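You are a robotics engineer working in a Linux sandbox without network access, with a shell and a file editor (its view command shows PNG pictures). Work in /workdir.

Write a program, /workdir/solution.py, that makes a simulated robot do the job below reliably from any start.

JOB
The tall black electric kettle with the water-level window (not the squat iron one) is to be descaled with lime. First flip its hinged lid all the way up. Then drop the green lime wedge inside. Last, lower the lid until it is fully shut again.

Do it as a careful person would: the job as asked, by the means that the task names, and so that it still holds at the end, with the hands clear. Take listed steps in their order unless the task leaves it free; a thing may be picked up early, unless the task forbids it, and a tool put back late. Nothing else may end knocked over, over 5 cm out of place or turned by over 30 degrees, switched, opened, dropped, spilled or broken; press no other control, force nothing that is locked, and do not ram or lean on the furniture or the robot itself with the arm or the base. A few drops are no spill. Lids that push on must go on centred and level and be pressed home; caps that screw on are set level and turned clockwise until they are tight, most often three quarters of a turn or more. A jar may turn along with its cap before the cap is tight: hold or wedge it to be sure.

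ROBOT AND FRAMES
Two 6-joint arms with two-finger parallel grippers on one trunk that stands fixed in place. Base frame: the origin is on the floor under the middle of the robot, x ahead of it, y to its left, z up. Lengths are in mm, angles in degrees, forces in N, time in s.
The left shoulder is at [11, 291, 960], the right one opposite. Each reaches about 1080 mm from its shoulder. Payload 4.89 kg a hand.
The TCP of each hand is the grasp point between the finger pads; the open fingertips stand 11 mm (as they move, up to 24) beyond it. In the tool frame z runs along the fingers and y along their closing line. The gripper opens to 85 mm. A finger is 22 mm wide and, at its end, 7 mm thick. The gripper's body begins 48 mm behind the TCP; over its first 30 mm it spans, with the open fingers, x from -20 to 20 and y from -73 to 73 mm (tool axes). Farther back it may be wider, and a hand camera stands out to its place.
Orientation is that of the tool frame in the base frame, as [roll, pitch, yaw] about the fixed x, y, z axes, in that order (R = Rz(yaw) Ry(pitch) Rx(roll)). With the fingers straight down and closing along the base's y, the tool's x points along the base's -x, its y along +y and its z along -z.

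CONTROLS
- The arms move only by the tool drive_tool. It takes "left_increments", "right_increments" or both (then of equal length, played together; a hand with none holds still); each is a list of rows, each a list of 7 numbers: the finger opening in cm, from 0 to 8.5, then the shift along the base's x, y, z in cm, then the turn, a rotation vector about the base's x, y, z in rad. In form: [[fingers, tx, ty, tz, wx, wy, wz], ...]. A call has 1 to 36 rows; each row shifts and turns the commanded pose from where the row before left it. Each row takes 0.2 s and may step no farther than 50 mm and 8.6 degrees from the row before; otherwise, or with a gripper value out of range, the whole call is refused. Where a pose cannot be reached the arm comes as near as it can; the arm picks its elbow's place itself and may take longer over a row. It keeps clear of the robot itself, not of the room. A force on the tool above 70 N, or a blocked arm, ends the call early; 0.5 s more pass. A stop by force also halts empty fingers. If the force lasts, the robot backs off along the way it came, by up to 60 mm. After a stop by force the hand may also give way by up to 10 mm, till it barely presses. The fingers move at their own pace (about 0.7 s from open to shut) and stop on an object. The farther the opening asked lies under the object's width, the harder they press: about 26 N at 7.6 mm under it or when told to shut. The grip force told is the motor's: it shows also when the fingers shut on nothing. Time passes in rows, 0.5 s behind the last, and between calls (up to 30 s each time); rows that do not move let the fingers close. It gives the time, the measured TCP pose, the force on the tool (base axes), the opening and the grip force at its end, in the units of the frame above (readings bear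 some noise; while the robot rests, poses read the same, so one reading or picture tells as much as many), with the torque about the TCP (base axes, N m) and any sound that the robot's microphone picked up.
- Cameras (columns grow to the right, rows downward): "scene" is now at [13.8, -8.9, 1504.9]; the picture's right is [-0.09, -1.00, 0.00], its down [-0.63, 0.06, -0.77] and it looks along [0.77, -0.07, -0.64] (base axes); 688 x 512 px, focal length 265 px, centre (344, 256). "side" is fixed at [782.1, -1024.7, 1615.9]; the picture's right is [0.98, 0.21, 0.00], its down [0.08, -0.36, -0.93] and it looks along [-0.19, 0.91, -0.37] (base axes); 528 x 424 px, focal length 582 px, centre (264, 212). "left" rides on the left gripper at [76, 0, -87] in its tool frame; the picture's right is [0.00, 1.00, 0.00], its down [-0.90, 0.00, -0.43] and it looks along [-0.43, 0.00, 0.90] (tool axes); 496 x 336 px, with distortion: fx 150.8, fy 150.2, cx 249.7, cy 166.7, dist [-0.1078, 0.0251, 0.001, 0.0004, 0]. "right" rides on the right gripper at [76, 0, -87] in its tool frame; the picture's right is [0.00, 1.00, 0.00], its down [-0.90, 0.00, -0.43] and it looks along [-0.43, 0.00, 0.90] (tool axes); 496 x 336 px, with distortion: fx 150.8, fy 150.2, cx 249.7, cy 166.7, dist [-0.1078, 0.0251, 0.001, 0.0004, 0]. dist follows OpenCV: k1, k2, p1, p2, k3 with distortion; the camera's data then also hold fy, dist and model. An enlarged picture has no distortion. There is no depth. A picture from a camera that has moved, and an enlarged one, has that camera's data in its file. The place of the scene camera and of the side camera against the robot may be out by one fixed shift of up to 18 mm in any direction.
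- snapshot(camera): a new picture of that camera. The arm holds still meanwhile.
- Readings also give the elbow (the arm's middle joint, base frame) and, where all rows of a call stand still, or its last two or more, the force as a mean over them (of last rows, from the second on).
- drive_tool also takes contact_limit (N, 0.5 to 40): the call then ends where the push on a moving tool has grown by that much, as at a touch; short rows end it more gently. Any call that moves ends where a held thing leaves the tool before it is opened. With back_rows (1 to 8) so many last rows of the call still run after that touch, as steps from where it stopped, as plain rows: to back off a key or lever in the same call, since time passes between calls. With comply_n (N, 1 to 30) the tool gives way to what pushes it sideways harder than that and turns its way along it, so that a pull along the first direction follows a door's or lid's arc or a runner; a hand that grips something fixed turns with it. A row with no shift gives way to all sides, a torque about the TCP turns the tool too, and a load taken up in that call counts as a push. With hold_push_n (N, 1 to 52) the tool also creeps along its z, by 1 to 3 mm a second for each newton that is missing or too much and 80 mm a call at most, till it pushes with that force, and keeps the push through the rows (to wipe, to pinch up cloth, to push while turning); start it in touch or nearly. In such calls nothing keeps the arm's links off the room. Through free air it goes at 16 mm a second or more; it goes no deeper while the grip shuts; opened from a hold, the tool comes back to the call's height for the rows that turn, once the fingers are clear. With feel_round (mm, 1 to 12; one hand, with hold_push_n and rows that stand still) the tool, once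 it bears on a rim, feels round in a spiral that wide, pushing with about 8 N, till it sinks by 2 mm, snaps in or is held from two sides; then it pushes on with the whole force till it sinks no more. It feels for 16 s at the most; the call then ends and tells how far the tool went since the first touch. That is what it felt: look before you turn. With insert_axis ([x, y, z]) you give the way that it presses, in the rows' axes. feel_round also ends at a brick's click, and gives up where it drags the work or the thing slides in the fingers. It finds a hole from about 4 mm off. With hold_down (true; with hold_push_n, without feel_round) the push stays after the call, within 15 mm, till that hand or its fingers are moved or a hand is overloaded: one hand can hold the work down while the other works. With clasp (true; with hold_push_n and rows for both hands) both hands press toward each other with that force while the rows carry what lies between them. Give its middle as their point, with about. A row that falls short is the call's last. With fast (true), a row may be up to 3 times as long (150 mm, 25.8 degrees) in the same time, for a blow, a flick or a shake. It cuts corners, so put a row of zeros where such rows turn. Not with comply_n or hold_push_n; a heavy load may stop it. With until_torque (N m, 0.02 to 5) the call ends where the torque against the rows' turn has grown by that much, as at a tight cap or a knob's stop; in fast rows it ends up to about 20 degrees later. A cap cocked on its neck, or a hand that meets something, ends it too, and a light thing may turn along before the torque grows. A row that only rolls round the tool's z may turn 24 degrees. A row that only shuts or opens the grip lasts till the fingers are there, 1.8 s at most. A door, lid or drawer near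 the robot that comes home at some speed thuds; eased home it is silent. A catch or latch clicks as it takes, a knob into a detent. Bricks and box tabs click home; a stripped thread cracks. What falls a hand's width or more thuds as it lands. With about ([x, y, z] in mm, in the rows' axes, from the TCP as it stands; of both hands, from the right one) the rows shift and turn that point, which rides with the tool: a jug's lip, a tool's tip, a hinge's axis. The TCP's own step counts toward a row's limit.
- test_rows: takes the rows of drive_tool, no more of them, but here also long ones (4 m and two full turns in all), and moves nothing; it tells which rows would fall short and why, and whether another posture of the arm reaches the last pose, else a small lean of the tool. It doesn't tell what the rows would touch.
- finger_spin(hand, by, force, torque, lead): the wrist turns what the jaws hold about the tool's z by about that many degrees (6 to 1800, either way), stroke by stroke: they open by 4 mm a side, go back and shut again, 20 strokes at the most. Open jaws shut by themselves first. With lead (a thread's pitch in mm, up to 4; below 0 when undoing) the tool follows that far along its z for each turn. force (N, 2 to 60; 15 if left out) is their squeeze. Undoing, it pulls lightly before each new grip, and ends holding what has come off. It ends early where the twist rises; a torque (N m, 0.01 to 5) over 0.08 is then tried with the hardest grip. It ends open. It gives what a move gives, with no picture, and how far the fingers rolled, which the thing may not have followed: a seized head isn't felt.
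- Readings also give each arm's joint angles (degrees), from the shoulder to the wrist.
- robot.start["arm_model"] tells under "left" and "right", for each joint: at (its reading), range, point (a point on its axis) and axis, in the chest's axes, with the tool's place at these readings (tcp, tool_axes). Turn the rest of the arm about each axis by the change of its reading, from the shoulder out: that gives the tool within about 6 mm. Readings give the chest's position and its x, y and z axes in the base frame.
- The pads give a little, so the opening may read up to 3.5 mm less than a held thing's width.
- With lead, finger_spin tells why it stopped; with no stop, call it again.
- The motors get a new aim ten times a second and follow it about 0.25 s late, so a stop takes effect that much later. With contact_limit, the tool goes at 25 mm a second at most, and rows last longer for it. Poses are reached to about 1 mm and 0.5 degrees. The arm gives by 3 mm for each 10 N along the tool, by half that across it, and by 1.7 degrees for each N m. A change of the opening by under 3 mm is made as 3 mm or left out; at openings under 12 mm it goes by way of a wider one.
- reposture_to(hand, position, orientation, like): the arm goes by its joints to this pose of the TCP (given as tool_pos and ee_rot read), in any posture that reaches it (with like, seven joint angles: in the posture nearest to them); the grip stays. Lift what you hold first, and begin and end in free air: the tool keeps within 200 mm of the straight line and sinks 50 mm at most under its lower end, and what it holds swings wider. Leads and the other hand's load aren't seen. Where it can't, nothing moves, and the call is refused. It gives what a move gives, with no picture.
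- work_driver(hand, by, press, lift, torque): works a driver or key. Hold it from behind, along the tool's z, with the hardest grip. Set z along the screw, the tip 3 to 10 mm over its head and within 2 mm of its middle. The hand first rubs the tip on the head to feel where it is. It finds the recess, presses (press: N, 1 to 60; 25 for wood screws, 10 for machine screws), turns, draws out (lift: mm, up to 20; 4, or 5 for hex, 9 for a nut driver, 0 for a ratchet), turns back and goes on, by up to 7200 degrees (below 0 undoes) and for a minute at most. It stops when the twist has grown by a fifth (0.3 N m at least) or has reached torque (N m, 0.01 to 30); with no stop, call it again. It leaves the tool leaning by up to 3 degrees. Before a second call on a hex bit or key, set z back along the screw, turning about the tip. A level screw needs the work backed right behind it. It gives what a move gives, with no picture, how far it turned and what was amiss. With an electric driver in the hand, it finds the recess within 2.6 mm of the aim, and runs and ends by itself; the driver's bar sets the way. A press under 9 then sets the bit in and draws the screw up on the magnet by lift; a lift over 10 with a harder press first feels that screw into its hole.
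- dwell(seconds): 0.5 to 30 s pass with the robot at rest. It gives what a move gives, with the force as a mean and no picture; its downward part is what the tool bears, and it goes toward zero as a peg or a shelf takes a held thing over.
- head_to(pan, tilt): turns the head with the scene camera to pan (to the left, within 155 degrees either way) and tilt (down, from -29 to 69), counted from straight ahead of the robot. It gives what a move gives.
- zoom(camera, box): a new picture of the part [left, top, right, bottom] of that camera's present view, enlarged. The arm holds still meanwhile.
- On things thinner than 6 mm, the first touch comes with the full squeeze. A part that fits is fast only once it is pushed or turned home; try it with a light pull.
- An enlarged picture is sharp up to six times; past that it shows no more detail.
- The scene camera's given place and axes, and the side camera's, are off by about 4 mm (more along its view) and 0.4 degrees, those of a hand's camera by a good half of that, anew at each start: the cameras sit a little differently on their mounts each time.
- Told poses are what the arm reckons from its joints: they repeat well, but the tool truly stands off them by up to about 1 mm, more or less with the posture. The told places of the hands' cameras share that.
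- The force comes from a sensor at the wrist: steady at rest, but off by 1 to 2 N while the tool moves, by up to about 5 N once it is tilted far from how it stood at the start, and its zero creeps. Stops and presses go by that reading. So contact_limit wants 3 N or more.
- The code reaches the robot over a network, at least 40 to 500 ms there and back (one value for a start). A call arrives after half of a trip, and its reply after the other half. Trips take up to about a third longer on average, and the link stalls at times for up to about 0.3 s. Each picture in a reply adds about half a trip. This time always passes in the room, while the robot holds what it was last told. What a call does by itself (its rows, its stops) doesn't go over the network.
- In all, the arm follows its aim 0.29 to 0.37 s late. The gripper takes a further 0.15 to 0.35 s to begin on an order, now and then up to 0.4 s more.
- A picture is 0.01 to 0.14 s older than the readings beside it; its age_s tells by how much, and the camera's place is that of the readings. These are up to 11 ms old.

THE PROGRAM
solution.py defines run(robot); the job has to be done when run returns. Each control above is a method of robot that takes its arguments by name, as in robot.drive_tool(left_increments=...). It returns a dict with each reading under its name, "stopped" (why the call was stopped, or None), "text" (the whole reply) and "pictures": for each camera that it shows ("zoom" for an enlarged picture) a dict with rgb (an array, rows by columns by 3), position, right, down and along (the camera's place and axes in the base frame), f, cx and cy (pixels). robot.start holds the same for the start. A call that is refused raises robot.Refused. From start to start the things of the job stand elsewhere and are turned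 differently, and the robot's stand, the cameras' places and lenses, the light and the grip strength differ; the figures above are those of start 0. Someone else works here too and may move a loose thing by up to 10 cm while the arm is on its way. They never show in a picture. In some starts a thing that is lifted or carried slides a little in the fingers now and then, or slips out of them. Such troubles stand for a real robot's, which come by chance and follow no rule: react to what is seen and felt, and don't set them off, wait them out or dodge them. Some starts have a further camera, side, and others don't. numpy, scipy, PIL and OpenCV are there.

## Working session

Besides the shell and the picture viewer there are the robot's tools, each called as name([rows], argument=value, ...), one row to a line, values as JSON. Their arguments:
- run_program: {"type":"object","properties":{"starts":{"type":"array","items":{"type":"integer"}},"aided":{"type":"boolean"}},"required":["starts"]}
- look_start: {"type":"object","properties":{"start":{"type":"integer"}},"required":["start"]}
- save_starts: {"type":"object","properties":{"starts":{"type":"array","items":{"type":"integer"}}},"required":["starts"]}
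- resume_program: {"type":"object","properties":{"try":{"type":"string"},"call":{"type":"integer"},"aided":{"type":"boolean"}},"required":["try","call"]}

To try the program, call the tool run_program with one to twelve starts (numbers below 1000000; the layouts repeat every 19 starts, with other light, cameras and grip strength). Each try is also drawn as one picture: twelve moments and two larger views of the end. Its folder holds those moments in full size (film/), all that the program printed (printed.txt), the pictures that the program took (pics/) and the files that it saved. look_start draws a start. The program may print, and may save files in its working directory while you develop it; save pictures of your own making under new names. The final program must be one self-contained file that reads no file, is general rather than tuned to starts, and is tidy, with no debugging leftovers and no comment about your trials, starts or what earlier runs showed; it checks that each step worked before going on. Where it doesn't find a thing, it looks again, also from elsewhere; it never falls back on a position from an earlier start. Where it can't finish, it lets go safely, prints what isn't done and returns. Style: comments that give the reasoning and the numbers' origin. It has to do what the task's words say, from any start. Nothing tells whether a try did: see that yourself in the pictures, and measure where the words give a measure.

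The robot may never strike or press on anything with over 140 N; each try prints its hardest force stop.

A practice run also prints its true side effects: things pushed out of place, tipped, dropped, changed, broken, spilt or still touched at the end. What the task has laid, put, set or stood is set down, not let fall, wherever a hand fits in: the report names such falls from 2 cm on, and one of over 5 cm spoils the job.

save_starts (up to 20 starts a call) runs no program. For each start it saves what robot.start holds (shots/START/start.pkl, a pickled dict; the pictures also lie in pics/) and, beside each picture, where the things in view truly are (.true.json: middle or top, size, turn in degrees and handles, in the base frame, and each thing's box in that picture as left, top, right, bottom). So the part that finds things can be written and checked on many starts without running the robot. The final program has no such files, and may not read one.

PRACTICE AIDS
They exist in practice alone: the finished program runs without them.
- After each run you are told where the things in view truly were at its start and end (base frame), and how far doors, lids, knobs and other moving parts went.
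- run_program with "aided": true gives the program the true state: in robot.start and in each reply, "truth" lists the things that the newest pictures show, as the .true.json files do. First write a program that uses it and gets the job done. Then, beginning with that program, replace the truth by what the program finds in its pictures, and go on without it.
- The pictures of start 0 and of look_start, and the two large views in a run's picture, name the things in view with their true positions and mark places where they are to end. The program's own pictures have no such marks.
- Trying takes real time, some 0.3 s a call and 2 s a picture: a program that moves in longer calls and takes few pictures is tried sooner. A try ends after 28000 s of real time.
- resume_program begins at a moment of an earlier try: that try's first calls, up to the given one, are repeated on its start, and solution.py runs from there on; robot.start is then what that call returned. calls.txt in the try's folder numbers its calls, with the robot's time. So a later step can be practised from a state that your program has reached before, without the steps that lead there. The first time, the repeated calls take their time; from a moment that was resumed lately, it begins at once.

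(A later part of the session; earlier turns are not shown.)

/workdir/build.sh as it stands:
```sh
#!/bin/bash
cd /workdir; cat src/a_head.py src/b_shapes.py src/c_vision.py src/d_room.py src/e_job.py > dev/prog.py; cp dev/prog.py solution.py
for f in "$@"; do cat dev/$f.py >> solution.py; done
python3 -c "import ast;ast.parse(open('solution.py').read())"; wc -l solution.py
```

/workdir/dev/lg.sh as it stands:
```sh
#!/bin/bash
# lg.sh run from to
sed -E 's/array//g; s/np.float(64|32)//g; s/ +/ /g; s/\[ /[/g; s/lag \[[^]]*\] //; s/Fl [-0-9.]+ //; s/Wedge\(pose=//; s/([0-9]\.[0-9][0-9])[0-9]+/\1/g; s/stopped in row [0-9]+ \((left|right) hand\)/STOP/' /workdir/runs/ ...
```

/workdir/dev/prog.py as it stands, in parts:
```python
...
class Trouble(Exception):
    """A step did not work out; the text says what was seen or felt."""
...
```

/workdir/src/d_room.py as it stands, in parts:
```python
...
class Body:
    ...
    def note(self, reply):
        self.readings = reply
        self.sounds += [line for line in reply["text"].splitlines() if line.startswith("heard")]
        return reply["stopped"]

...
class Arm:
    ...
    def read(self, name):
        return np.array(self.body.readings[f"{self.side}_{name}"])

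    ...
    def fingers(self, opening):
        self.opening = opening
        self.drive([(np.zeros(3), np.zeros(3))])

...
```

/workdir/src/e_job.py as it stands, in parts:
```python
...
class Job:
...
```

run_program(starts=[200,201,202,203,204,205,206,207,208,209])

```text
start 200: the program ran to its end; ended at 230 s after 118 calls; force stops 0; side effects: none; picture: runs/030_start200/film.png
truly, at the start (base frame, mm): kettle lid middle [821.0, -36.0, 1130.0], turned to -0.0 degrees (shut 0.0, open 82.0); lime wedge middle [637.0, 53.0, 928.0], turned 45.0 degrees; kettle middle [820.0, -64.0, 1029.0], turned -90.0 degrees
truly, at the end (base frame, mm): kettle lid middle [820.0, -35.0, 1130.0], turned to -0.0 degrees (shut 0.0, open 82.0); lime wedge middle [822.0, -43.0, 958.0], turned 28.0 degrees; kettle middle [820.0, -63.0, 1029.0], turned -90.0 degrees; burner cap middle [619.0, 414.0, 924.0], turned -90.0 degrees; large front burner knob middle [396.0, 340.0, 803.0], turned to 0.0 degrees (shut 0.0, open 170.0)
truly, parts that move: kettle lid turns from 0 (shut) to 82 (open) degrees: -0 at the start, -0 to 82 on the way, -0 at the end; large front burner knob turns from 0 (shut) to 170 (open) degrees: 0 at the start, 0 to 0 on the way, 0 at the end; kettle switch turns from 0 (shut) to 14 (open) degrees: 0 at the start, 0 to 0 on the way, 0 at the end; iron kettle handle turns from -105 (shut) to 105 (open) degrees: -0 at the start, -0 to -0 on the way, -0 at the end; cooker wall switch slides from 0 (shut) to 16 (open) mm: 16 at the start, 16 to 16 on the way, 16 at the end; pan drawer slides from 0 (shut) to 400 (open) mm: 0 at the start, 0 to 0 on the way, 0 at the end
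kettle at [821.2 -29.7 916.5   0. ]
done: find the kettle
spout felt -1.1 mm from where it was seen
done: flip the lid up
drop the wedge in: stopped in row 12 (left hand): the held thing left the tool; the commanded pose is now the measured one
done: drop the wedge in
lid pressed with 18 N, a click
done: shut the lid
done: clear the hands

start 201: the program ran to its end; ended at 288 s after 160 calls; force stops 0; side effects: none; picture: runs/030_start201/film.png
truly, at the start (base frame, mm): kettle lid middle [821.0, 15.0, 1130.0], turned to -0.0 degrees (shut 0.0, open 82.0); lime wedge middle [517.0, 268.0, 928.0], turned -94.0 degrees; kettle middle [820.0, -13.0, 1029.0], turned -90.0 degrees
truly, at the end (base frame, mm): kettle lid middle [820.0, 16.0, 1130.0], turned to -0.0 degrees (shut 0.0, open 82.0); lime wedge middle [824.0, -8.0, 958.0], turned -73.0 degrees; kettle middle [819.0, -12.0, 1029.0], turned -89.0 degrees; burner cap middle [619.0, 464.0, 924.0], turned -90.0 degrees; large front burner knob middle [396.0, 390.0, 803.0], turned to 0.0 degrees (shut 0.0, open 170.0)
truly, parts that move: kettle lid turns from 0 (shut) to 82 (open) degrees: -0 at the start, -0 to 82 on the way, -0 at the end; large front burner knob turns from 0 (shut) to 170 (open) degrees: 0 at the start, 0 to 0 on the way, 0 at the end; kettle switch turns from 0 (shut) to 14 (open) degrees: 0 at the start, 0 to 0 on the way, 0 at the end; cooker wall switch slides from 0 (shut) to 16 (open) mm: 16 at the start, 16 to 16 on the way, 16 at the end; iron kettle handle turns from -105 (shut) to 105 (open) degrees: -0 at the start, -0 to -0 on the way, -0 at the end; pan drawer slides from 0 (shut) to 400 (open) mm: 0 at the start, 0 to 0 on the way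, 0 at the end; kettle burner knob turns from 0 (shut) to 170 (open) degrees: 0 at the start, 0 to 0 on the way, 0 at the end
kettle at [822.3  19.1 913.2   0.1]
done: find the kettle
spout felt +2.4 mm from where it was seen
done: flip the lid up
drop the wedge in: stopped in row 11 (left hand): the held thing left the tool; the commanded pose is now the measured one
done: drop the wedge in
lid pressed with 17 N, a click
done: shut the lid
done: clear the hands

start 202: the program ran to its end; ended at 198 s after 118 calls; force stops 0; side effects: none; picture: runs/030_start202/film.png
truly, at the start (base frame, mm): kettle lid middle [821.0, 14.0, 1130.0], turned to -0.0 degrees (shut 0.0, open 82.0); lime wedge middle [788.0, 238.0, 928.0], turned 49.0 degrees; kettle middle [820.0, -14.0, 1029.0], turned -90.0 degrees
truly, at the end (base frame, mm): kettle lid middle [820.0, 14.0, 1130.0], turned to -0.0 degrees (shut 0.0, open 82.0); lime wedge middle [809.0, -19.0, 951.0], turned -78.0 degrees; kettle middle [820.0, -14.0, 1029.0], turned -90.0 degrees; burner cap middle [619.0, 464.0, 924.0], turned -90.0 degrees; large front burner knob middle [396.0, 390.0, 803.0], turned to 0.0 degrees (shut 0.0, open 170.0)
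truly, parts that move: kettle lid turns from 0 (shut) to 82 (open) degrees: -0 at the start, -0 to 82 on the way, -0 at the end; large front burner knob turns from 0 (shut) to 170 (open) degrees: 0 at the start, 0 to 0 on the way, 0 at the end; kettle switch turns from 0 (shut) to 14 (open) degrees: 0 at the start, 0 to 0 on the way, 0 at the end; iron kettle handle turns from -105 (shut) to 105 (open) degrees: -0 at the start, -0 to -0 on the way, -0 at the end; cooker wall switch slides from 0 (shut) to 16 (open) mm: 16 at the start, 16 to 16 on the way, 16 at the end; pan drawer slides from 0 (shut) to 400 (open) mm: 0 at the start, 0 to 0 on the way, 0 at the end
kettle at [815.8  16.2 915.4   0.1]
done: find the kettle
spout felt -1.7 mm from where it was seen
done: flip the lid up
done: drop the wedge in
lid pressed with 16 N, a click
done: shut the lid
done: clear the hands

start 203: the program ran to its end; ended at 214 s after 122 calls; force stops 0; side effects: none; picture: runs/030_start203/film.png
truly, at the start (base frame, mm): kettle lid middle [820.0, -86.0, 1130.0], turned to -0.0 degrees (shut 0.0, open 82.0); lime wedge middle [638.0, 40.0, 928.0], turned 170.0 degrees; kettle middle [820.0, -114.0, 1029.0], turned -90.0 degrees
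truly, at the end (base frame, mm): kettle lid middle [820.0, -87.0, 1130.0], turned to -0.0 degrees (shut 0.0, open 82.0); lime wedge middle [869.0, -50.0, 950.0], turned 121.0 degrees; kettle middle [820.0, -115.0, 1029.0], turned -90.0 degrees; burner cap middle [619.0, 364.0, 924.0], turned -90.0 degrees; large front burner knob middle [396.0, 290.0, 803.0], turned to 0.0 degrees (shut 0.0, open 170.0); kettle burner knob middle [396.0, 517.0, 803.0], turned to 0.0 degrees (shut 0.0, open 170.0)
truly, parts that move: kettle lid turns from 0 (shut) to 82 (open) degrees: -0 at the start, -0 to 82 on the way, -0 at the end; large front burner knob turns from 0 (shut) to 170 (open) degrees: 0 at the start, 0 to 0 on the way, 0 at the end; kettle burner knob turns from 0 (shut) to 170 (open) degrees: 0 at the start, 0 to 0 on the way, 0 at the end; kettle switch turns from 0 (shut) to 14 (open) degrees: 0 at the start, 0 to 0 on the way, 0 at the end; iron kettle handle turns from -105 (shut) to 105 (open) degrees: -0 at the start, -0 to -0 on the way, -0 at the end; cooker wall switch slides from 0 (shut) to 16 (open) mm: 16 at the start, 16 to 16 on the way, 16 at the end; pan drawer slides from 0 (shut) to 400 (open) mm: 0 at the start, 0 to 0 on the way, 0 at the end
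kettle at [817.4 -79.1 911.3   0.2]
done: find the kettle
spout felt +5.3 mm from where it was seen
done: flip the lid up
done: drop the wedge in
lid pressed with 21 N, a click
done: shut the lid
done: clear the hands

start 204: the program ran to its end; ended at 274 s after 128 calls; force stops 0; side effects: none; picture: runs/030_start204/film.png
truly, at the start (base frame, mm): kettle lid middle [871.0, -36.0, 1130.0], turned to -0.0 degrees (shut 0.0, open 82.0); lime wedge middle [705.0, 87.0, 928.0], turned -126.0 degrees; kettle middle [870.0, -64.0, 1029.0], turned -90.0 degrees
truly, at the end (base frame, mm): kettle lid middle [868.0, -34.0, 1130.0], turned to -0.0 degrees (shut 0.0, open 82.0); lime wedge middle [920.0, -11.0, 958.0], turned 135.0 degrees; kettle middle [867.0, -62.0, 1029.0], turned -90.0 degrees; large front burner knob middle [446.0, 340.0, 803.0], turned to 0.0 degrees (shut 0.0, open 170.0); burner cap middle [669.0, 414.0, 924.0], turned -90.0 degrees
truly, parts that move: kettle lid turns from 0 (shut) to 82 (open) degrees: -0 at the start, -0 to 82 on the way, -0 at the end; large front burner knob turns from 0 (shut) to 170 (open) degrees: 0 at the start, 0 to 0 on the way, 0 at the end; kettle switch turns from 0 (shut) to 14 (open) degrees: 0 at the start, 0 to 0 on the way, 0 at the end; cooker wall switch slides from 0 (shut) to 16 (open) mm: 16 at the start, 16 to 16 on the way, 16 at the end; iron kettle handle turns from -105 (shut) to 105 (open) degrees: -0 at the start, -0 to -0 on the way, -0 at the end; pan drawer slides from 0 (shut) to 400 (open) mm: 0 at the start, 0 to 0 on the way, 0 at the end
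kettle at [872.8 -30.7 913.8  -0.2]
done: find the kettle
spout felt +1.8 mm from where it was seen
done: flip the lid up
done: drop the wedge in
lid pressed with 19 N, a click
done: shut the lid
done: clear the hands

start 205: the program ran to its end; ended at 209 s after 118 calls; force stops 0; side effects: none; picture: runs/030_start205/film.png
truly, at the start (base frame, mm): kettle lid middle [821.0, -36.0, 1130.0], turned to -0.0 degrees (shut 0.0, open 82.0); lime wedge middle [590.0, 57.0, 928.0], turned -160.0 degrees; kettle middle [820.0, -64.0, 1029.0], turned -90.0 degrees
truly, at the end (base frame, mm): kettle lid middle [820.0, -30.0, 1130.0], turned to -0.0 degrees (shut 0.0, open 82.0); lime wedge middle [847.0, 16.0, 950.0], turned 155.0 degrees; kettle middle [819.0, -58.0, 1029.0], turned -90.0 degrees; burner cap middle [619.0, 414.0, 924.0], turned -90.0 degrees; large front burner knob middle [396.0, 340.0, 803.0], turned to 0.0 degrees (shut 0.0, open 170.0)
truly, parts that move: kettle lid turns from 0 (shut) to 82 (open) degrees: -0 at the start, -0 to 82 on the way, -0 at the end; large front burner knob turns from 0 (shut) to 170 (open) degrees: 0 at the start, 0 to 0 on the way, 0 at the end; kettle switch turns from 0 (shut) to 14 (open) degrees: 0 at the start, 0 to 0 on the way, 0 at the end; cooker wall switch slides from 0 (shut) to 16 (open) mm: 16 at the start, 16 to 16 on the way, 16 at the end; iron kettle handle turns from -105 (shut) to 105 (open) degrees: -0 at the start, -0 to -0 on the way, -0 at the end; pan drawer slides from 0 (shut) to 400 (open) mm: 0 at the start, 0 to 0 on the way, 0 at the end
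kettle at [824.6 -29.7 912.8  -0.2]
done: find the kettle
spout felt +2.2 mm from where it was seen
done: flip the lid up
done: drop the wedge in
lid pressed with 19 N, a click
done: shut the lid
done: clear the hands

start 206: the program ran to its end; ended at 208 s after 125 calls; force stops 0; side effects: none; picture: runs/030_start206/film.png
truly, at the start (base frame, mm): kettle lid middle [771.0, -36.0, 1130.0], turned to -0.0 degrees (shut 0.0, open 82.0); lime wedge middle [592.0, 73.0, 928.0], turned -135.0 degrees; kettle middle [770.0, -64.0, 1029.0], turned -90.0 degrees
truly, at the end (base frame, mm): kettle lid middle [771.0, -35.0, 1130.0], turned to -0.0 degrees (shut 0.0, open 82.0); lime wedge middle [818.0, -3.0, 950.0], turned 139.0 degrees; kettle middle [770.0, -63.0, 1029.0], turned -90.0 degrees; burner cap middle [569.0, 414.0, 924.0], turned -90.0 degrees; large front burner knob middle [346.0, 340.0, 803.0], turned to 0.0 degrees (shut 0.0, open 170.0); kettle burner knob middle [346.0, 567.0, 803.0], turned to 0.0 degrees (shut 0.0, open 170.0)
truly, parts that move: kettle lid turns from 0 (shut) to 82 (open) degrees: -0 at the start, -0 to 82 on the way, -0 at the end; large front burner knob turns from 0 (shut) to 170 (open) degrees: 0 at the start, 0 to 0 on the way, 0 at the end; kettle burner knob turns from 0 (shut) to 170 (open) degrees: 0 at the start, 0 to 0 on the way, 0 at the end; kettle switch turns from 0 (shut) to 14 (open) degrees: 0 at the start, 0 to 0 on the way, 0 at the end; iron kettle handle turns from -105 (shut) to 105 (open) degrees: -0 at the start, -0 to -0 on the way, -0 at the end; cooker wall switch slides from 0 (shut) to 16 (open) mm: 16 at the start, 16 to 16 on the way, 16 at the end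; pan drawer slides from 0 (shut) to 400 (open) mm: 0 at the start, 0 to 0 on the way, 0 at the end
kettle at [772.6 -32.7 914.4   0.2]
done: find the kettle
spout felt +1.8 mm from where it was seen
done: flip the lid up
done: drop the wedge in
lid pressed with 16 N, a click
done: shut the lid
done: clear the hands

start 207: the program ran to its end; ended at 236 s after 123 calls; force stops 0; side effects: none; picture: runs/030_start207/film.png
truly, at the start (base frame, mm): kettle lid middle [871.0, -36.0, 1130.0], turned to -0.0 degrees (shut 0.0, open 82.0); lime wedge middle [886.0, 109.0, 928.0], turned 142.0 degrees; kettle middle [870.0, -64.0, 1029.0], turned -90.0 degrees
truly, at the end (base frame, mm): kettle lid middle [869.0, -35.0, 1130.0], turned to -0.0 degrees (shut 0.0, open 82.0); lime wedge middle [879.0, -67.0, 955.0], turned 39.0 degrees; kettle middle [868.0, -63.0, 1029.0], turned -91.0 degrees; large front burner knob middle [446.0, 340.0, 803.0], turned to 0.0 degrees (shut 0.0, open 170.0); burner cap middle [669.0, 414.0, 924.0], turned -90.0 degrees
truly, parts that move: kettle lid turns from 0 (shut) to 82 (open) degrees: -0 at the start, -0 to 82 on the way, -0 at the end; large front burner knob turns from 0 (shut) to 170 (open) degrees: 0 at the start, 0 to 0 on the way, 0 at the end; kettle switch turns from 0 (shut) to 14 (open) degrees: 0 at the start, 0 to 0 on the way, 0 at the end; iron kettle handle turns from -105 (shut) to 105 (open) degrees: -0 at the start, -0 to -0 on the way, -0 at the end; cooker wall switch slides from 0 (shut) to 16 (open) mm: 16 at the start, 16 to 16 on the way, 16 at the end; pan drawer slides from 0 (shut) to 400 (open) mm: 0 at the start, 0 to 0 on the way, 0 at the end
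kettle at [869.7 -33.2 914.6   0.2]
done: find the kettle
spout felt +0.1 mm from where it was seen
done: flip the lid up
done: drop the wedge in
lid pressed with 18 N, a click
done: shut the lid
done: clear the hands

start 208: the program ran to its end; ended at 242 s after 122 calls; force stops 0; side effects: none; picture: runs/030_start208/film.png
truly, at the start (base frame, mm): kettle lid middle [820.0, -86.0, 1130.0], turned to -0.0 degrees (shut 0.0, open 82.0); lime wedge middle [643.0, 11.0, 928.0], turned 150.0 degrees; kettle middle [820.0, -114.0, 1029.0], turned -90.0 degrees
truly, at the end (base frame, mm): kettle lid middle [818.0, -84.0, 1130.0], turned to -0.0 degrees (shut 0.0, open 82.0); lime wedge middle [833.0, -114.0, 955.0], turned 127.0 degrees; kettle middle [818.0, -112.0, 1029.0], turned -90.0 degrees; burner cap middle [619.0, 364.0, 924.0], turned -90.0 degrees; large front burner knob middle [396.0, 290.0, 803.0], turned to 0.0 degrees (shut 0.0, open 170.0); kettle burner knob middle [396.0, 517.0, 803.0], turned to 0.0 degrees (shut 0.0, open 170.0)
truly, parts that move: kettle lid turns from 0 (shut) to 82 (open) degrees: -0 at the start, -0 to 82 on the way, -0 at the end; large front burner knob turns from 0 (shut) to 170 (open) degrees: 0 at the start, 0 to 0 on the way, 0 at the end; kettle burner knob turns from 0 (shut) to 170 (open) degrees: 0 at the start, 0 to 0 on the way, 0 at the end; kettle switch turns from 0 (shut) to 14 (open) degrees: 0 at the start, 0 to 0 on the way, 0 at the end; iron kettle handle turns from -105 (shut) to 105 (open) degrees: -0 at the start, -0 to -0 on the way, -0 at the end; cooker wall switch slides from 0 (shut) to 16 (open) mm: 16 at the start, 16 to 16 on the way, 16 at the end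; pan drawer slides from 0 (shut) to 400 (open) mm: 0 at the start, 0 to 0 on the way, 0 at the end
kettle at [822.9 -81.5 915.5  -0.2]
done: find the kettle
spout felt +0.7 mm from where it was seen
done: flip the lid up
done: drop the wedge in
lid pressed with 16 N, a click
done: shut the lid
done: clear the hands

start 209: the program ran to its end; ended at 229 s after 123 calls; force stops 0; side effects: none; picture: runs/030_start209/film.png
truly, at the start (base frame, mm): kettle lid middle [771.0, 14.0, 1130.0], turned to -0.0 degrees (shut 0.0, open 82.0); lime wedge middle [491.0, 24.0, 928.0], turned -126.0 degrees; kettle middle [770.0, -14.0, 1029.0], turned -90.0 degrees
truly, at the end (base frame, mm): kettle lid middle [770.0, 12.0, 1130.0], turned to -0.0 degrees (shut 0.0, open 82.0); lime wedge middle [739.0, -8.0, 950.0], turned -150.0 degrees; kettle middle [770.0, -16.0, 1029.0], turned -90.0 degrees; burner cap middle [569.0, 464.0, 924.0], turned -90.0 degrees; large front burner knob middle [346.0, 390.0, 803.0], turned to 0.0 degrees (shut 0.0, open 170.0)
truly, parts that move: kettle lid turns from 0 (shut) to 82 (open) degrees: -0 at the start, -0 to 82 on the way, -0 at the end; large front burner knob turns from 0 (shut) to 170 (open) degrees: 0 at the start, 0 to 0 on the way, 0 at the end; kettle switch turns from 0 (shut) to 14 (open) degrees: 0 at the start, 0 to 0 on the way, 0 at the end; cooker wall switch slides from 0 (shut) to 16 (open) mm: 16 at the start, 16 to 16 on the way, 16 at the end; iron kettle handle turns from -105 (shut) to 105 (open) degrees: -0 at the start, -0 to -0 on the way, -0 at the end; pan drawer slides from 0 (shut) to 400 (open) mm: 0 at the start, 0 to 0 on the way, 0 at the end
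kettle at [771.6  18.2 914.1   0.1]
done: find the kettle
spout felt +3.0 mm from where it was seen
done: flip the lid up
done: drop the wedge in
lid pressed with 19 N, a click
done: shut the lid
done: clear the hands
```

```bash
cd /workdir && for r in 030_start200 030_start201; do echo == $r; dev/lg.sh $r pick_wedge shut_lid | grep -v fit_kettle | cut -c1-150; done
```

```text
== 030_start200
> pick_wedge 
 = wedge_grip (0, ([639.4, 55.1, 938.7]), [0.19, 0.18, -0.97], (0.0))
 89.8 l 30 [626.3 42.4 1005.8] F [-0.4 0.7 -0.4] gap 47.2 0.0 
 ~ find_wedge ([637.7, 51.3, 915.4, 225.2]), on_skin=False, misfit=(1.87))
 = wedge_grip (0, ([637.7, 51.3, 936.6]), [-0.0, -0.0, -1.0], (0.0))
 91.8 l 3 [638.1 52.2 1006.8] F [-0.6 -0.4 0. ] gap 47.2 0.1 
 ~ find_wedge ([637.3, 51.3, 915.4, 222.3]), on_skin=False, misfit=(1.72))
 97.2 l 21 [637.8 50.9 936.3] F [0.4 0.3 0.6] gap 47.2 0.1 STOP: the force on the tool changed 
 = approach 0.25
 98.2 l 1 [637.6 51. 939.2] F [0.4 0.1 -0.1] gap 47.2 0.0 
 99.7 l 1 [637.7 50.9 939.2] F [0.4 -0.1 -0.1] gap 34.4 0.1 
 101.4 l 1 [637.7 51. 939.2] F [0.4 0. -0.2] gap 31.2 0.1 
 106.8 l 1 [637.6 51. 939.2] F [0.2 0.2 -0.3] gap 28.4 0.0 
 112.3 l 1 [637.7 51. 939.2] F [0.3 0.2 -0.3] gap 25.2 0.0 
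 117.8 l 1 [637.6 51. 939.2] F [0.3 0.2 -0.2] gap 24.0 3.6 
 123.0 l 1 [637.7 51. 939.2] F [0.2 0. -0.1] gap 23.2 13.0 
 129.3 l 8 [637.7 51. 1009. ] F [0. -0.5 -0.5] gap 23.2 12.4 
 = sees_wedge_in_hand True
> carry_wedge 
 136.6 l 30 [653.6 86.6 990.6] F [0.1 0. 0.1] gap 23.2 13.3 
> survey 
 141.9 l 22 [653.1 85.7 1215.7] F [0.7 0.6 -0.1] gap 22.8 10.9 
 = sees_wedge_in_hand True
 146.3 l 14 [792.6 -1.7 1191.8] F [0.7 0.8 0.6] gap 18.4 0.1 STOP: the held thing left the tool; ['heard: thud'] 
> let_go 
> search_wedge 
> park 
 152.5 l 26 [350.7 400.9 1220.4] F [0.8 -0.3 -0.4] gap 18.4 0.0 
 153.6 r 1 [350.1 -399.5 1219.8] F [-0.1 0.7 -0.2] gap 85.2 0.0 
 ~ find_wedge None
 ~ find_wedge None
 ~ find_wedge None
 163.2 l 14 [703.6 135.9 1215.3] F [1. 0.4 0.3] gap 85.2 0.0 
 ~ find_wedge None
> park 
 167.3 l 14 [349.7 400.6 1220. ] F [0.1 -0.1 -0.1] gap 85.2 0.1 
 171.6 r 17 [619.3 -67.3 1216.4] F [1.7 -0.6 1.3] gap 85.2 0.0 
 ~ find_wedge None
> park 
 176.3 r 17 [350.4 -400. 1219. ] F [0.4 0.1 0.6] gap 85.2 0.1 
== 030_start201
> pick_wedge 
 = wedge_grip (0, ([517.1, 267.3, 936.8]), [-0.0, -0.0, -1.0], (0.0))
 81.4 l 24 [516.4 267.5 1006.6] F [0.6 0. -1.1] gap 47.9 0.1 
 ~ find_wedge ([516.6, 269.2, 915.6, 86.1]), on_skin=False, misfit=(1.37))
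 86.5 l 21 [517.5 266.9 936.3] F [1.1 0.4 0. ] gap 47.9 0.1 STOP: the force on the tool changed 
 = approach 0.45
 87.4 l 1 [517.6 267. 939.2] F [0.1 -0.6 -1.1] gap 47.9 0.0 
 88.7 l 1 [517.5 266.9 939.2] F [0.2 -0.4 -1. ] gap 33.8 0.1 
 90.2 l 1 [517.5 266.9 939.2] F [0.3 -0.3 -1.1] gap 31.2 0.1 
 95.4 l 1 [517.5 266.9 939.2] F [0.4 -0.5 -1.1] gap 28.1 0.0 
 100.5 l 1 [517.5 266.9 939.2] F [0.1 -0.4 -0.9] gap 25.1 0.1 
 105.6 l 1 [517.6 266.9 939.6] F [0. -0.5 0.1] gap 23.6 3.3 
 110.6 l 1 [517.6 266.9 939.5] F [-0.2 -0.4 -0.8] gap 22.8 11.1 
 116.3 l 7 [516.8 266.9 1009.9] F [0.5 -0.2 -2.4] gap 22.8 11.4 
 = sees_wedge_in_hand True
> carry_wedge 
 121.6 l 22 [654.4 135.6 989.4] F [0.3 0.3 -1.9] gap 22.4 9.7 
> survey 
 124.4 l 20 [684. 129.4 1090.9] F [-0.1 -4. 1.2] gap 18.2 0.1 STOP: the held thing left the tool; ['heard: thud'] 
> let_go 
> search_wedge 
> park 
 128.8 l 18 [349.9 400.1 1219.7] F [0.3 0.7 -1.1] gap 18.2 0.0 
 129.7 r 1 [349.7 -400.3 1220.2] F [0. 0.2 -0.3] gap 85.1 0.0 
 ~ find_wedge ([712.5, 13.6, 928.6, 303.9]), on_skin=False, misfit=(1.80))
 ~ find_wedge ([709.3, 12.6, 928.6, 303.8]), on_skin=False, misfit=(0.42))
> pick_wedge 
 = wedge_grip (0, ([694.1, 20.5, 938.9]), [0.14, -0.21, -0.97], (0.0))
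 136.4 l 20 [683.8 34.9 1006.4] F [0.7 -1.9 0.1] gap 47.1 0.1 
 ~ find_wedge ([696.1, 23.2, 915.6, 301. ]), on_skin=False, misfit=(1.28))
 = wedge_grip (0, ([696.1, 23.3, 938.9]), [0.13, -0.22, -0.97], (0.0))
 137.7 l 1 [687. 39.5 1006.8] F [-0.4 -1.6 -0.4] gap 47.1 0.1 
 ~ find_wedge ([696.6, 23.1, 915.6, 300.7]), on_skin=False, misfit=(1.35))
 142.3 l 21 [694.8 24.3 946.7] F [0.3 -1.6 -0.6] gap 47.1 0.1 STOP: the force on the tool changed 
 = approach -7.92
 144.6 l 8 [685. 39.3 1014.6] F [0.3 -0.8 -0.4] gap 47.1 0.2 
 = wedge_grip (0, ([693.2, 21. , 942.2]), [0.16, 0.1, -0.98], (0.19))
 146.7 l 4 [681.3 13.9 1010.5] F [0.6 -1. -0.8] gap 47.1 0.0 
 ~ find_wedge ([696.5, 22.9, 915.6, -57.6]), on_skin=False, misfit=(1.13))
 151.8 l 21 [692.7 22.5 941.5] F [0. -1. 0.8] gap 47.1 0.1 STOP: the force on the tool changed 
 = approach 0.78
 152.7 l 1 [692.5 22.7 942.3] F [-0.4 -0.6 -0.9] gap 47.1 0.1 
 154.0 l 1 [693.6 22.6 942.4] F [-0.7 -1.1 -1. ] gap 34.6 0.1 
 155.8 l 1 [693.6 22.6 942.4] F [-0.6 -1. -0.8] gap 31.2 0.1 
 160.9 l 1 [693.5 22.6 942.5] F [-0.8 -0.9 -1.1] gap 28.5 0.1 
 166.1 l 1 [693.5 22.6 942.5] F [-0.6 -1. -0.9] gap 25.1 0.0 
 171.2 l 1 [693.6 22.7 942.5] F [-0.6 -1. -0.9] gap 22.4 0.0 
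 176.4 l 1 [693.5 22.6 942.5] F [-0.6 -0.9 -0.9] gap 21.3 5.9 
 181.3 l 1 [693.6 22.7 942.5] F [-0.7 -1. -1. ] gap 20.9 15.1 
 187.2 l 8 [680.8 16.1 1011. ] F [0. -0.2 -1.2] gap 20.9 15.8 
 = sees_wedge_in_hand True
> carry_wedge 
 189.3 l 6 [654.6 134.9 990.5] F [0. -0.5 -2.3] gap 20.5 14.2 
> survey 
 194.0 l 20 [654.3 134. 1215.8] F [-0.4 -6.4 3.7] gap 18.2 6.6 
 = sees_wedge_in_hand True
 195.7 l 1 [654.4 134. 1215.5] F [-0.5 -6.3 3.5] gap 17.9 15.7 
 202.8 l 14 [816.5 28.6 1178.5] F [-0.7 -4.4 2.9] gap 16.0 6.4 
 206.3 l 14 [816. 29.4 1129.8] F [-1. -4.1 3.4] gap 16.0 6.6 
 = approach -1.14
 207.6 l 1 [816. 29.4 1129.7] F [-1.1 -4. 3.5] gap 36.5 0.1 
 209.5 l 6 [815.9 29.3 1178.9] F [-0.2 -4.7 2.3] gap 36.5 0.1 
> search_wedge 
> park 
 215.1 l 24 [350.1 400. 1220.6] F [0.4 -0.2 -1.5] gap 36.5 0.0 
 216.0 r 1 [349.8 -400.3 1220.2] F [-0.6 0.2 -0.6] gap 85.1 0.0 
 ~ find_wedge None
 ~ find_wedge None
 ~ find_wedge None
 224.2 l 14 [705. 184.7 1215.7] F [-0.8 -5.5 2.6] gap 85.1 0.0 
 ~ find_wedge None
> park 
 227.9 l 14 [349.7 400.1 1220.1] F [0.9 0.5 -1.6] gap 85.1 0.2 
 232.1 r 17 [620.3 -18.3 1215.5] F [1. 2.4 1.1] gap 85.1 0.0 
 ~ find_wedge None
> park 
 236.4 r 17 [351. -400. 1220.8] F [0.4 -0.1 0. ] gap 85.1 0.1 
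```

View /workdir/runs/030_start200/film.png

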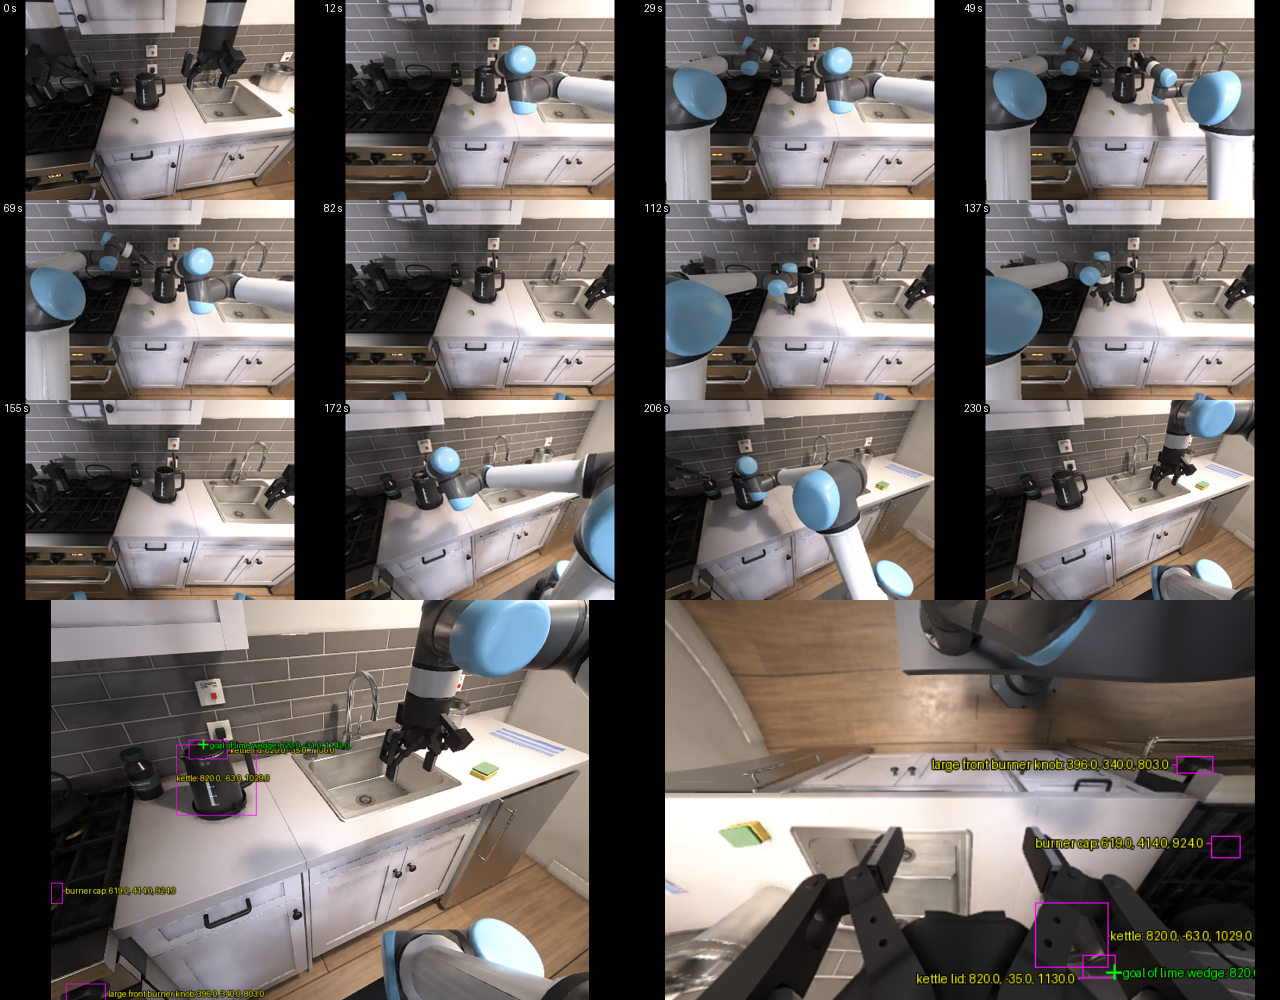

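```bash
cd /workdir && cat > dev/creep.py <<'EOF'
import re,sys,glob
for d in sorted(sum((glob.glob(f'runs/{p}_*') for p in sys.argv[1:]),[])):
    try: L=open(d+'/log.txt').read().splitlines()
    except FileNotFoundError: continue
    out=[];on=False
    for l in L:
        if l.startswith('> pick_wedge'): on=True; out.append('|')
        if l.startswith('> search_wedge'): on=False
        m=re.match(r'\s+([\d.]+) l (\d+) .* gap ([\d.]+) ([\d.]+) (.*)',l)
        if on and m and (float(m[4])>5 or 'held thing' in m[5]):
            out.append(f"{m[3]}/{float(m[4]):.0f}"+('!' if 'held thing' in m[5] else ''))
    print(d[5:],' '.join(out))
EOF
python3 dev/creep.py 021 024 030
```

```text
021_start20 | 23.1/6 22.8/13 22.8/13 22.8/13 22.1/11 22.1/11 22.1/11
021_start22 | 22.9/10 22.9/10 22.3/5 21.1/13 20.5/11 20.5/10
021_start24 | 22.9/6 22.4/16 22.4/16 22.4/16 22.4/16 22.4/16 22.4/16
021_start25 | 22.8/8 22.3/17 22.3/17 22.3/17 22.3/17 22.3/17 22.3/17
021_start26 | 23.2/6 22.8/12 22.8/12 22.8/12 22.8/12 22.8/12 22.8/12
021_start27 | 23.3/7 22.8/15 22.8/15 22.8/15 22.8/14 22.3/15 22.1/12
021_start29 
021_start31 | 23.2/6 22.4/21 22.4/21 22.4/20 22.4/21 22.4/21 22.4/21
021_start32 | 23.2/9 22.8/21 22.8/20 22.8/21 22.8/20 22.8/20 22.8/20
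021_start33 | 23.7/6 23.2/13 22.8/12 22.8/12 22.8/12 22.8/12 22.8/12
021_start34 | 23.2/9 23.2/9 23.2/9 22.3/6 21.1/19 21.1/19 21.1/18
021_start35 | 23.2/8 22.8/17 22.8/18 22.5/18 22.0/16 22.0/16 22.0/16
024_start29 | 23.2/7 22.8/12 22.8/12 22.8/11 22.8/12 22.8/12 22.8/12
024_start39 | 23.1/10 22.8/10 22.8/10 22.8/10 22.8/10 22.8/6
024_start41 | 23.1/11 23.1/11 23.1/11 23.1/11 23.1/11 23.1/11
024_start43 | 23.2/7 22.5/17 22.5/17 22.5/18 22.5/18 22.5/17 22.5/17
024_start45 | 23.2/11 23.2/11 22.7/9 20.8/16 20.8/15 20.8/16
024_start46 | 23.2/8 22.9/12 22.9/12 22.9/12 22.9/12 22.9/12 22.9/12
024_start48 | 24.0/1! 20.0/9 19.7/24 19.7/24 19.7/24 19.2/23 19.2/23 19.2/23
024_start50 | 23.1/12 22.8/12 22.5/10 17.1/0! | 29.1/5 28.5/10 27.6/7 27.3/13 25.5/10 25.5/10 24.9/8 24.9/8
024_start52 | 23.5/8 23.1/14 23.1/13 22.4/14 22.4/15 20.7/8 20.1/5
024_start54 | 23.2/8 22.9/18 22.9/18 22.9/18 22.3/16 22.3/16 22.3/16
024_start56 | 23.2/6 22.4/13 22.4/13 22.4/13 22.4/13 22.4/13 22.4/13
024_start57 | 23.6/8 22.8/17 22.8/17 22.8/17 22.8/18 22.8/18 22.8/17
030_start200 | 23.2/13 23.2/12 23.2/13 22.8/11 18.4/0!
030_start201 | 22.8/11 22.8/11 22.4/10 18.2/0! | 21.3/6 20.9/15 20.9/16 20.5/14 18.2/7 17.9/16 16.0/6 16.0/7
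030_start202 | 23.1/13 23.1/12 23.1/12 23.1/12 23.1/12 23.1/13
030_start203 | 22.8/14 22.8/13 22.8/14 22.8/14 22.8/14 22.8/14
030_start204 | 23.2/19 22.8/13 22.8/12 22.8/13 22.4/12 22.0/11 22.0/10
030_start205 | 22.8/16 22.8/16 22.8/16 22.8/15 22.8/16 22.8/16
030_start206 | 23.2/9 23.2/10 23.2/10 22.8/8 22.8/9 22.8/8
030_start207 | 22.4/7 22.0/13 22.0/12 22.0/12 22.0/13 22.0/13 22.0/12
030_start208 | 22.8/15 22.8/15 22.8/15 22.8/14 22.1/10 18.5/0!
030_start209 | 22.8/12 22.8/12 22.8/12 20.9/13 20.9/13 20.9/13
```

```bash
cd /workdir && grep -il "broke" runs/*/* 2>/dev/null | grep -v solution.py | head; ls runs | tr '\n' ' '; echo; for r in 200 201 208 209; do echo $r; grep -n "" runs/030_start$r/calls.txt | grep dwell | tr '\n' ';'; echo; grep -E "^ +[0-9.]+ l .* gap 0\.[0-9] " runs/030_start$r/log.txt | head -2 | sed -E 's/.*gap/gap/' | cut -c1-20; done
```

```text
002_start0 003_start0 004_start0 005_start0 006_start0 007_start0 008_start0 009_start0 010_start0 010_start11 010_start13 010_start15 010_start17 010_start18 010_start2 010_start3 010_start6 010_start9 011_start0 012_start0 013_start0 014_start0 015_start0 016_start0 017_start0 018_start0 019_start0 020_start0 020_start11 020_start17 020_start2 020_start4 020_start9 021_start20 021_start22 021_start24 021_start25 021_start26 021_start27 021_start29 021_start31 021_start32 021_start33 021_start34 021_start35 022_start27 023_start27 024_start29 024_start39 024_start41 024_start43 024_start45 024_start46 024_start48 024_start50 024_start52 024_start54 024_start56 024_start57 025_start58 025_start61 025_start63 025_start66 025_start74 026_start112 026_start58 026_start67 026_start93 027_start112 027_start58 027_start67 028_start112 028_start58 028_start67 028_start77 028_start80 029_start58 030_start200 030_start201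 030_start202 030_start203 030_start204 030_start205 030_start206 030_start207 030_start208 030_start209 
200
61:61 105.1 s dwell;63:63 110.7 s dwell;65:65 116.1 s dwell;67:67 121.6 s dwell;69:69 126.8 s dwell;
gap 0.0 26.5  []   
gap 0.0 26.9 stopped
201
65:65 93.8 s dwell;67:67 99.0 s dwell;69:69 104.1 s dwell;71:71 109.2 s dwell;73:73 114.2 s dwell;95:95 159.4 s dwell;97:97 164.6 s dwell;99:99 169.7 s dwell;101:101 174.8 s dwell;103:103 180.0 s dwell;105:105 184.9 s dwell;114:114 199.2 s dwell;
gap 0.0 23.5  []   
gap 0.0 23.7 stopped
208
60:60 105.0 s dwell;62:62 110.5 s dwell;64:64 116.0 s dwell;66:66 121.5 s dwell;68:68 126.8 s dwell;
gap 0.0 23.6  []   
gap 0.0 23.4 stopped
209
59:59 97.7 s dwell;61:61 103.0 s dwell;63:63 108.3 s dwell;65:65 113.6 s dwell;67:67 118.5 s dwell;76:76 136.9 s dwell;
gap 0.0 22.4  []   
gap 0.0 22.2 stopped
```

```bash
cd /workdir && for r in 021_start31 021_start32 024_start48 021_start24 021_start22 024_start50 030_start205 030_start206; do echo -n "$r: "; grep -E "^ +[0-9.]+ l .* gap 0\.[0-9] " runs/$r/log.txt | head -1 | sed -E 's/.*gap/gap/' | cut -c1-16; done; for d in runs/01[0-9]_* runs/020_*; do echo "== $d: $(grep -iE 'wedge|lime|gap' $d/printed.txt | head -4 | cut -c1-140 | tr '\n' '|')"; done | cut -c1-420
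```

```text
021_start31: gap 0.0 32.3  []
021_start32: gap 0.0 33.7  []
024_start48: gap 0.0 31.3  []
021_start24: gap 0.0 24.0  []
021_start22: gap 0.0 31.0  []
024_start50: gap 0.0 19.3  []
030_start205: gap 0.0 29.4  []
030_start206: gap 0.0 25.2  []
== runs/010_start0: 
== runs/010_start11: 
== runs/010_start13: 
== runs/010_start15: 
== runs/010_start17: 
== runs/010_start18: 
== runs/010_start2: 
== runs/010_start3: 
== runs/010_start6: 
== runs/010_start9: 
== runs/011_start0: done: drop the wedge in|
== runs/012_start0: 100.2 16.3 25.9 [{'name': 'lime wedge', 'centre': [771.0, 17.0, 1113.0], 'size': [54.0, 26.0, 25.0], 'yaw': -45.0, 'tilt': 53, 'foot_top_z':|
== runs/013_start0: 94.5 19.6 25.9 [{'name': 'lime wedge', 'centre': [650.0, 170.0, 1205.0], 'size': [54.0, 26.0, 25.0], 'yaw': -54.0, 'tilt': 60, 'foot_top_z':|
== runs/014_start0: 
== runs/015_start0: 
== runs/016_start0: 
== runs/017_start0: 
== runs/018_start0: 
== runs/019_start0: 
== runs/020_start0: drop the wedge in: stopped in row 14 (left hand): the held thing left the tool; the commanded pose is now the measured one|done: drop the wedge in|
== runs/020_start11: done: drop the wedge in|
== runs/020_start17: done: drop the wedge in|
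== runs/020_start2: done: drop the wedge in|
== runs/020_start4: drop the wedge in: the wedge is no longer under the hand|drop the wedge in: the wedge is no longer under the hand|done: drop the wedge in|
== runs/020_start9: done: drop the wedge in|
```

```bash
cd /workdir && cp -r src src_030 && cat > dev/firm.py <<'EOF'


# dev firm
_hk = Job.hold_kettle
def _hold(self):
    r = _hk(self); self.rate = self.free_hand.squeeze / 7.6; return r
Job.hold_kettle = _hold
def _pinch(self):
    arm = self.free_hand
    while arm.squeeze < min(14, 22 - 3 * self.rate):
        if arm.gap < 14:
            raise Trouble("the fingers closed on nothing")
        step = 3 if arm.squeeze < 1.5 else max(3, (18 - arm.squeeze) / self.rate)
        arm.fingers(arm.opening - step)
        self.body.note(self.body.robot.dwell(seconds=3))
Job.pinch = _pinch
EOF
./build.sh firm hook
```

```text
1129 solution.py
```

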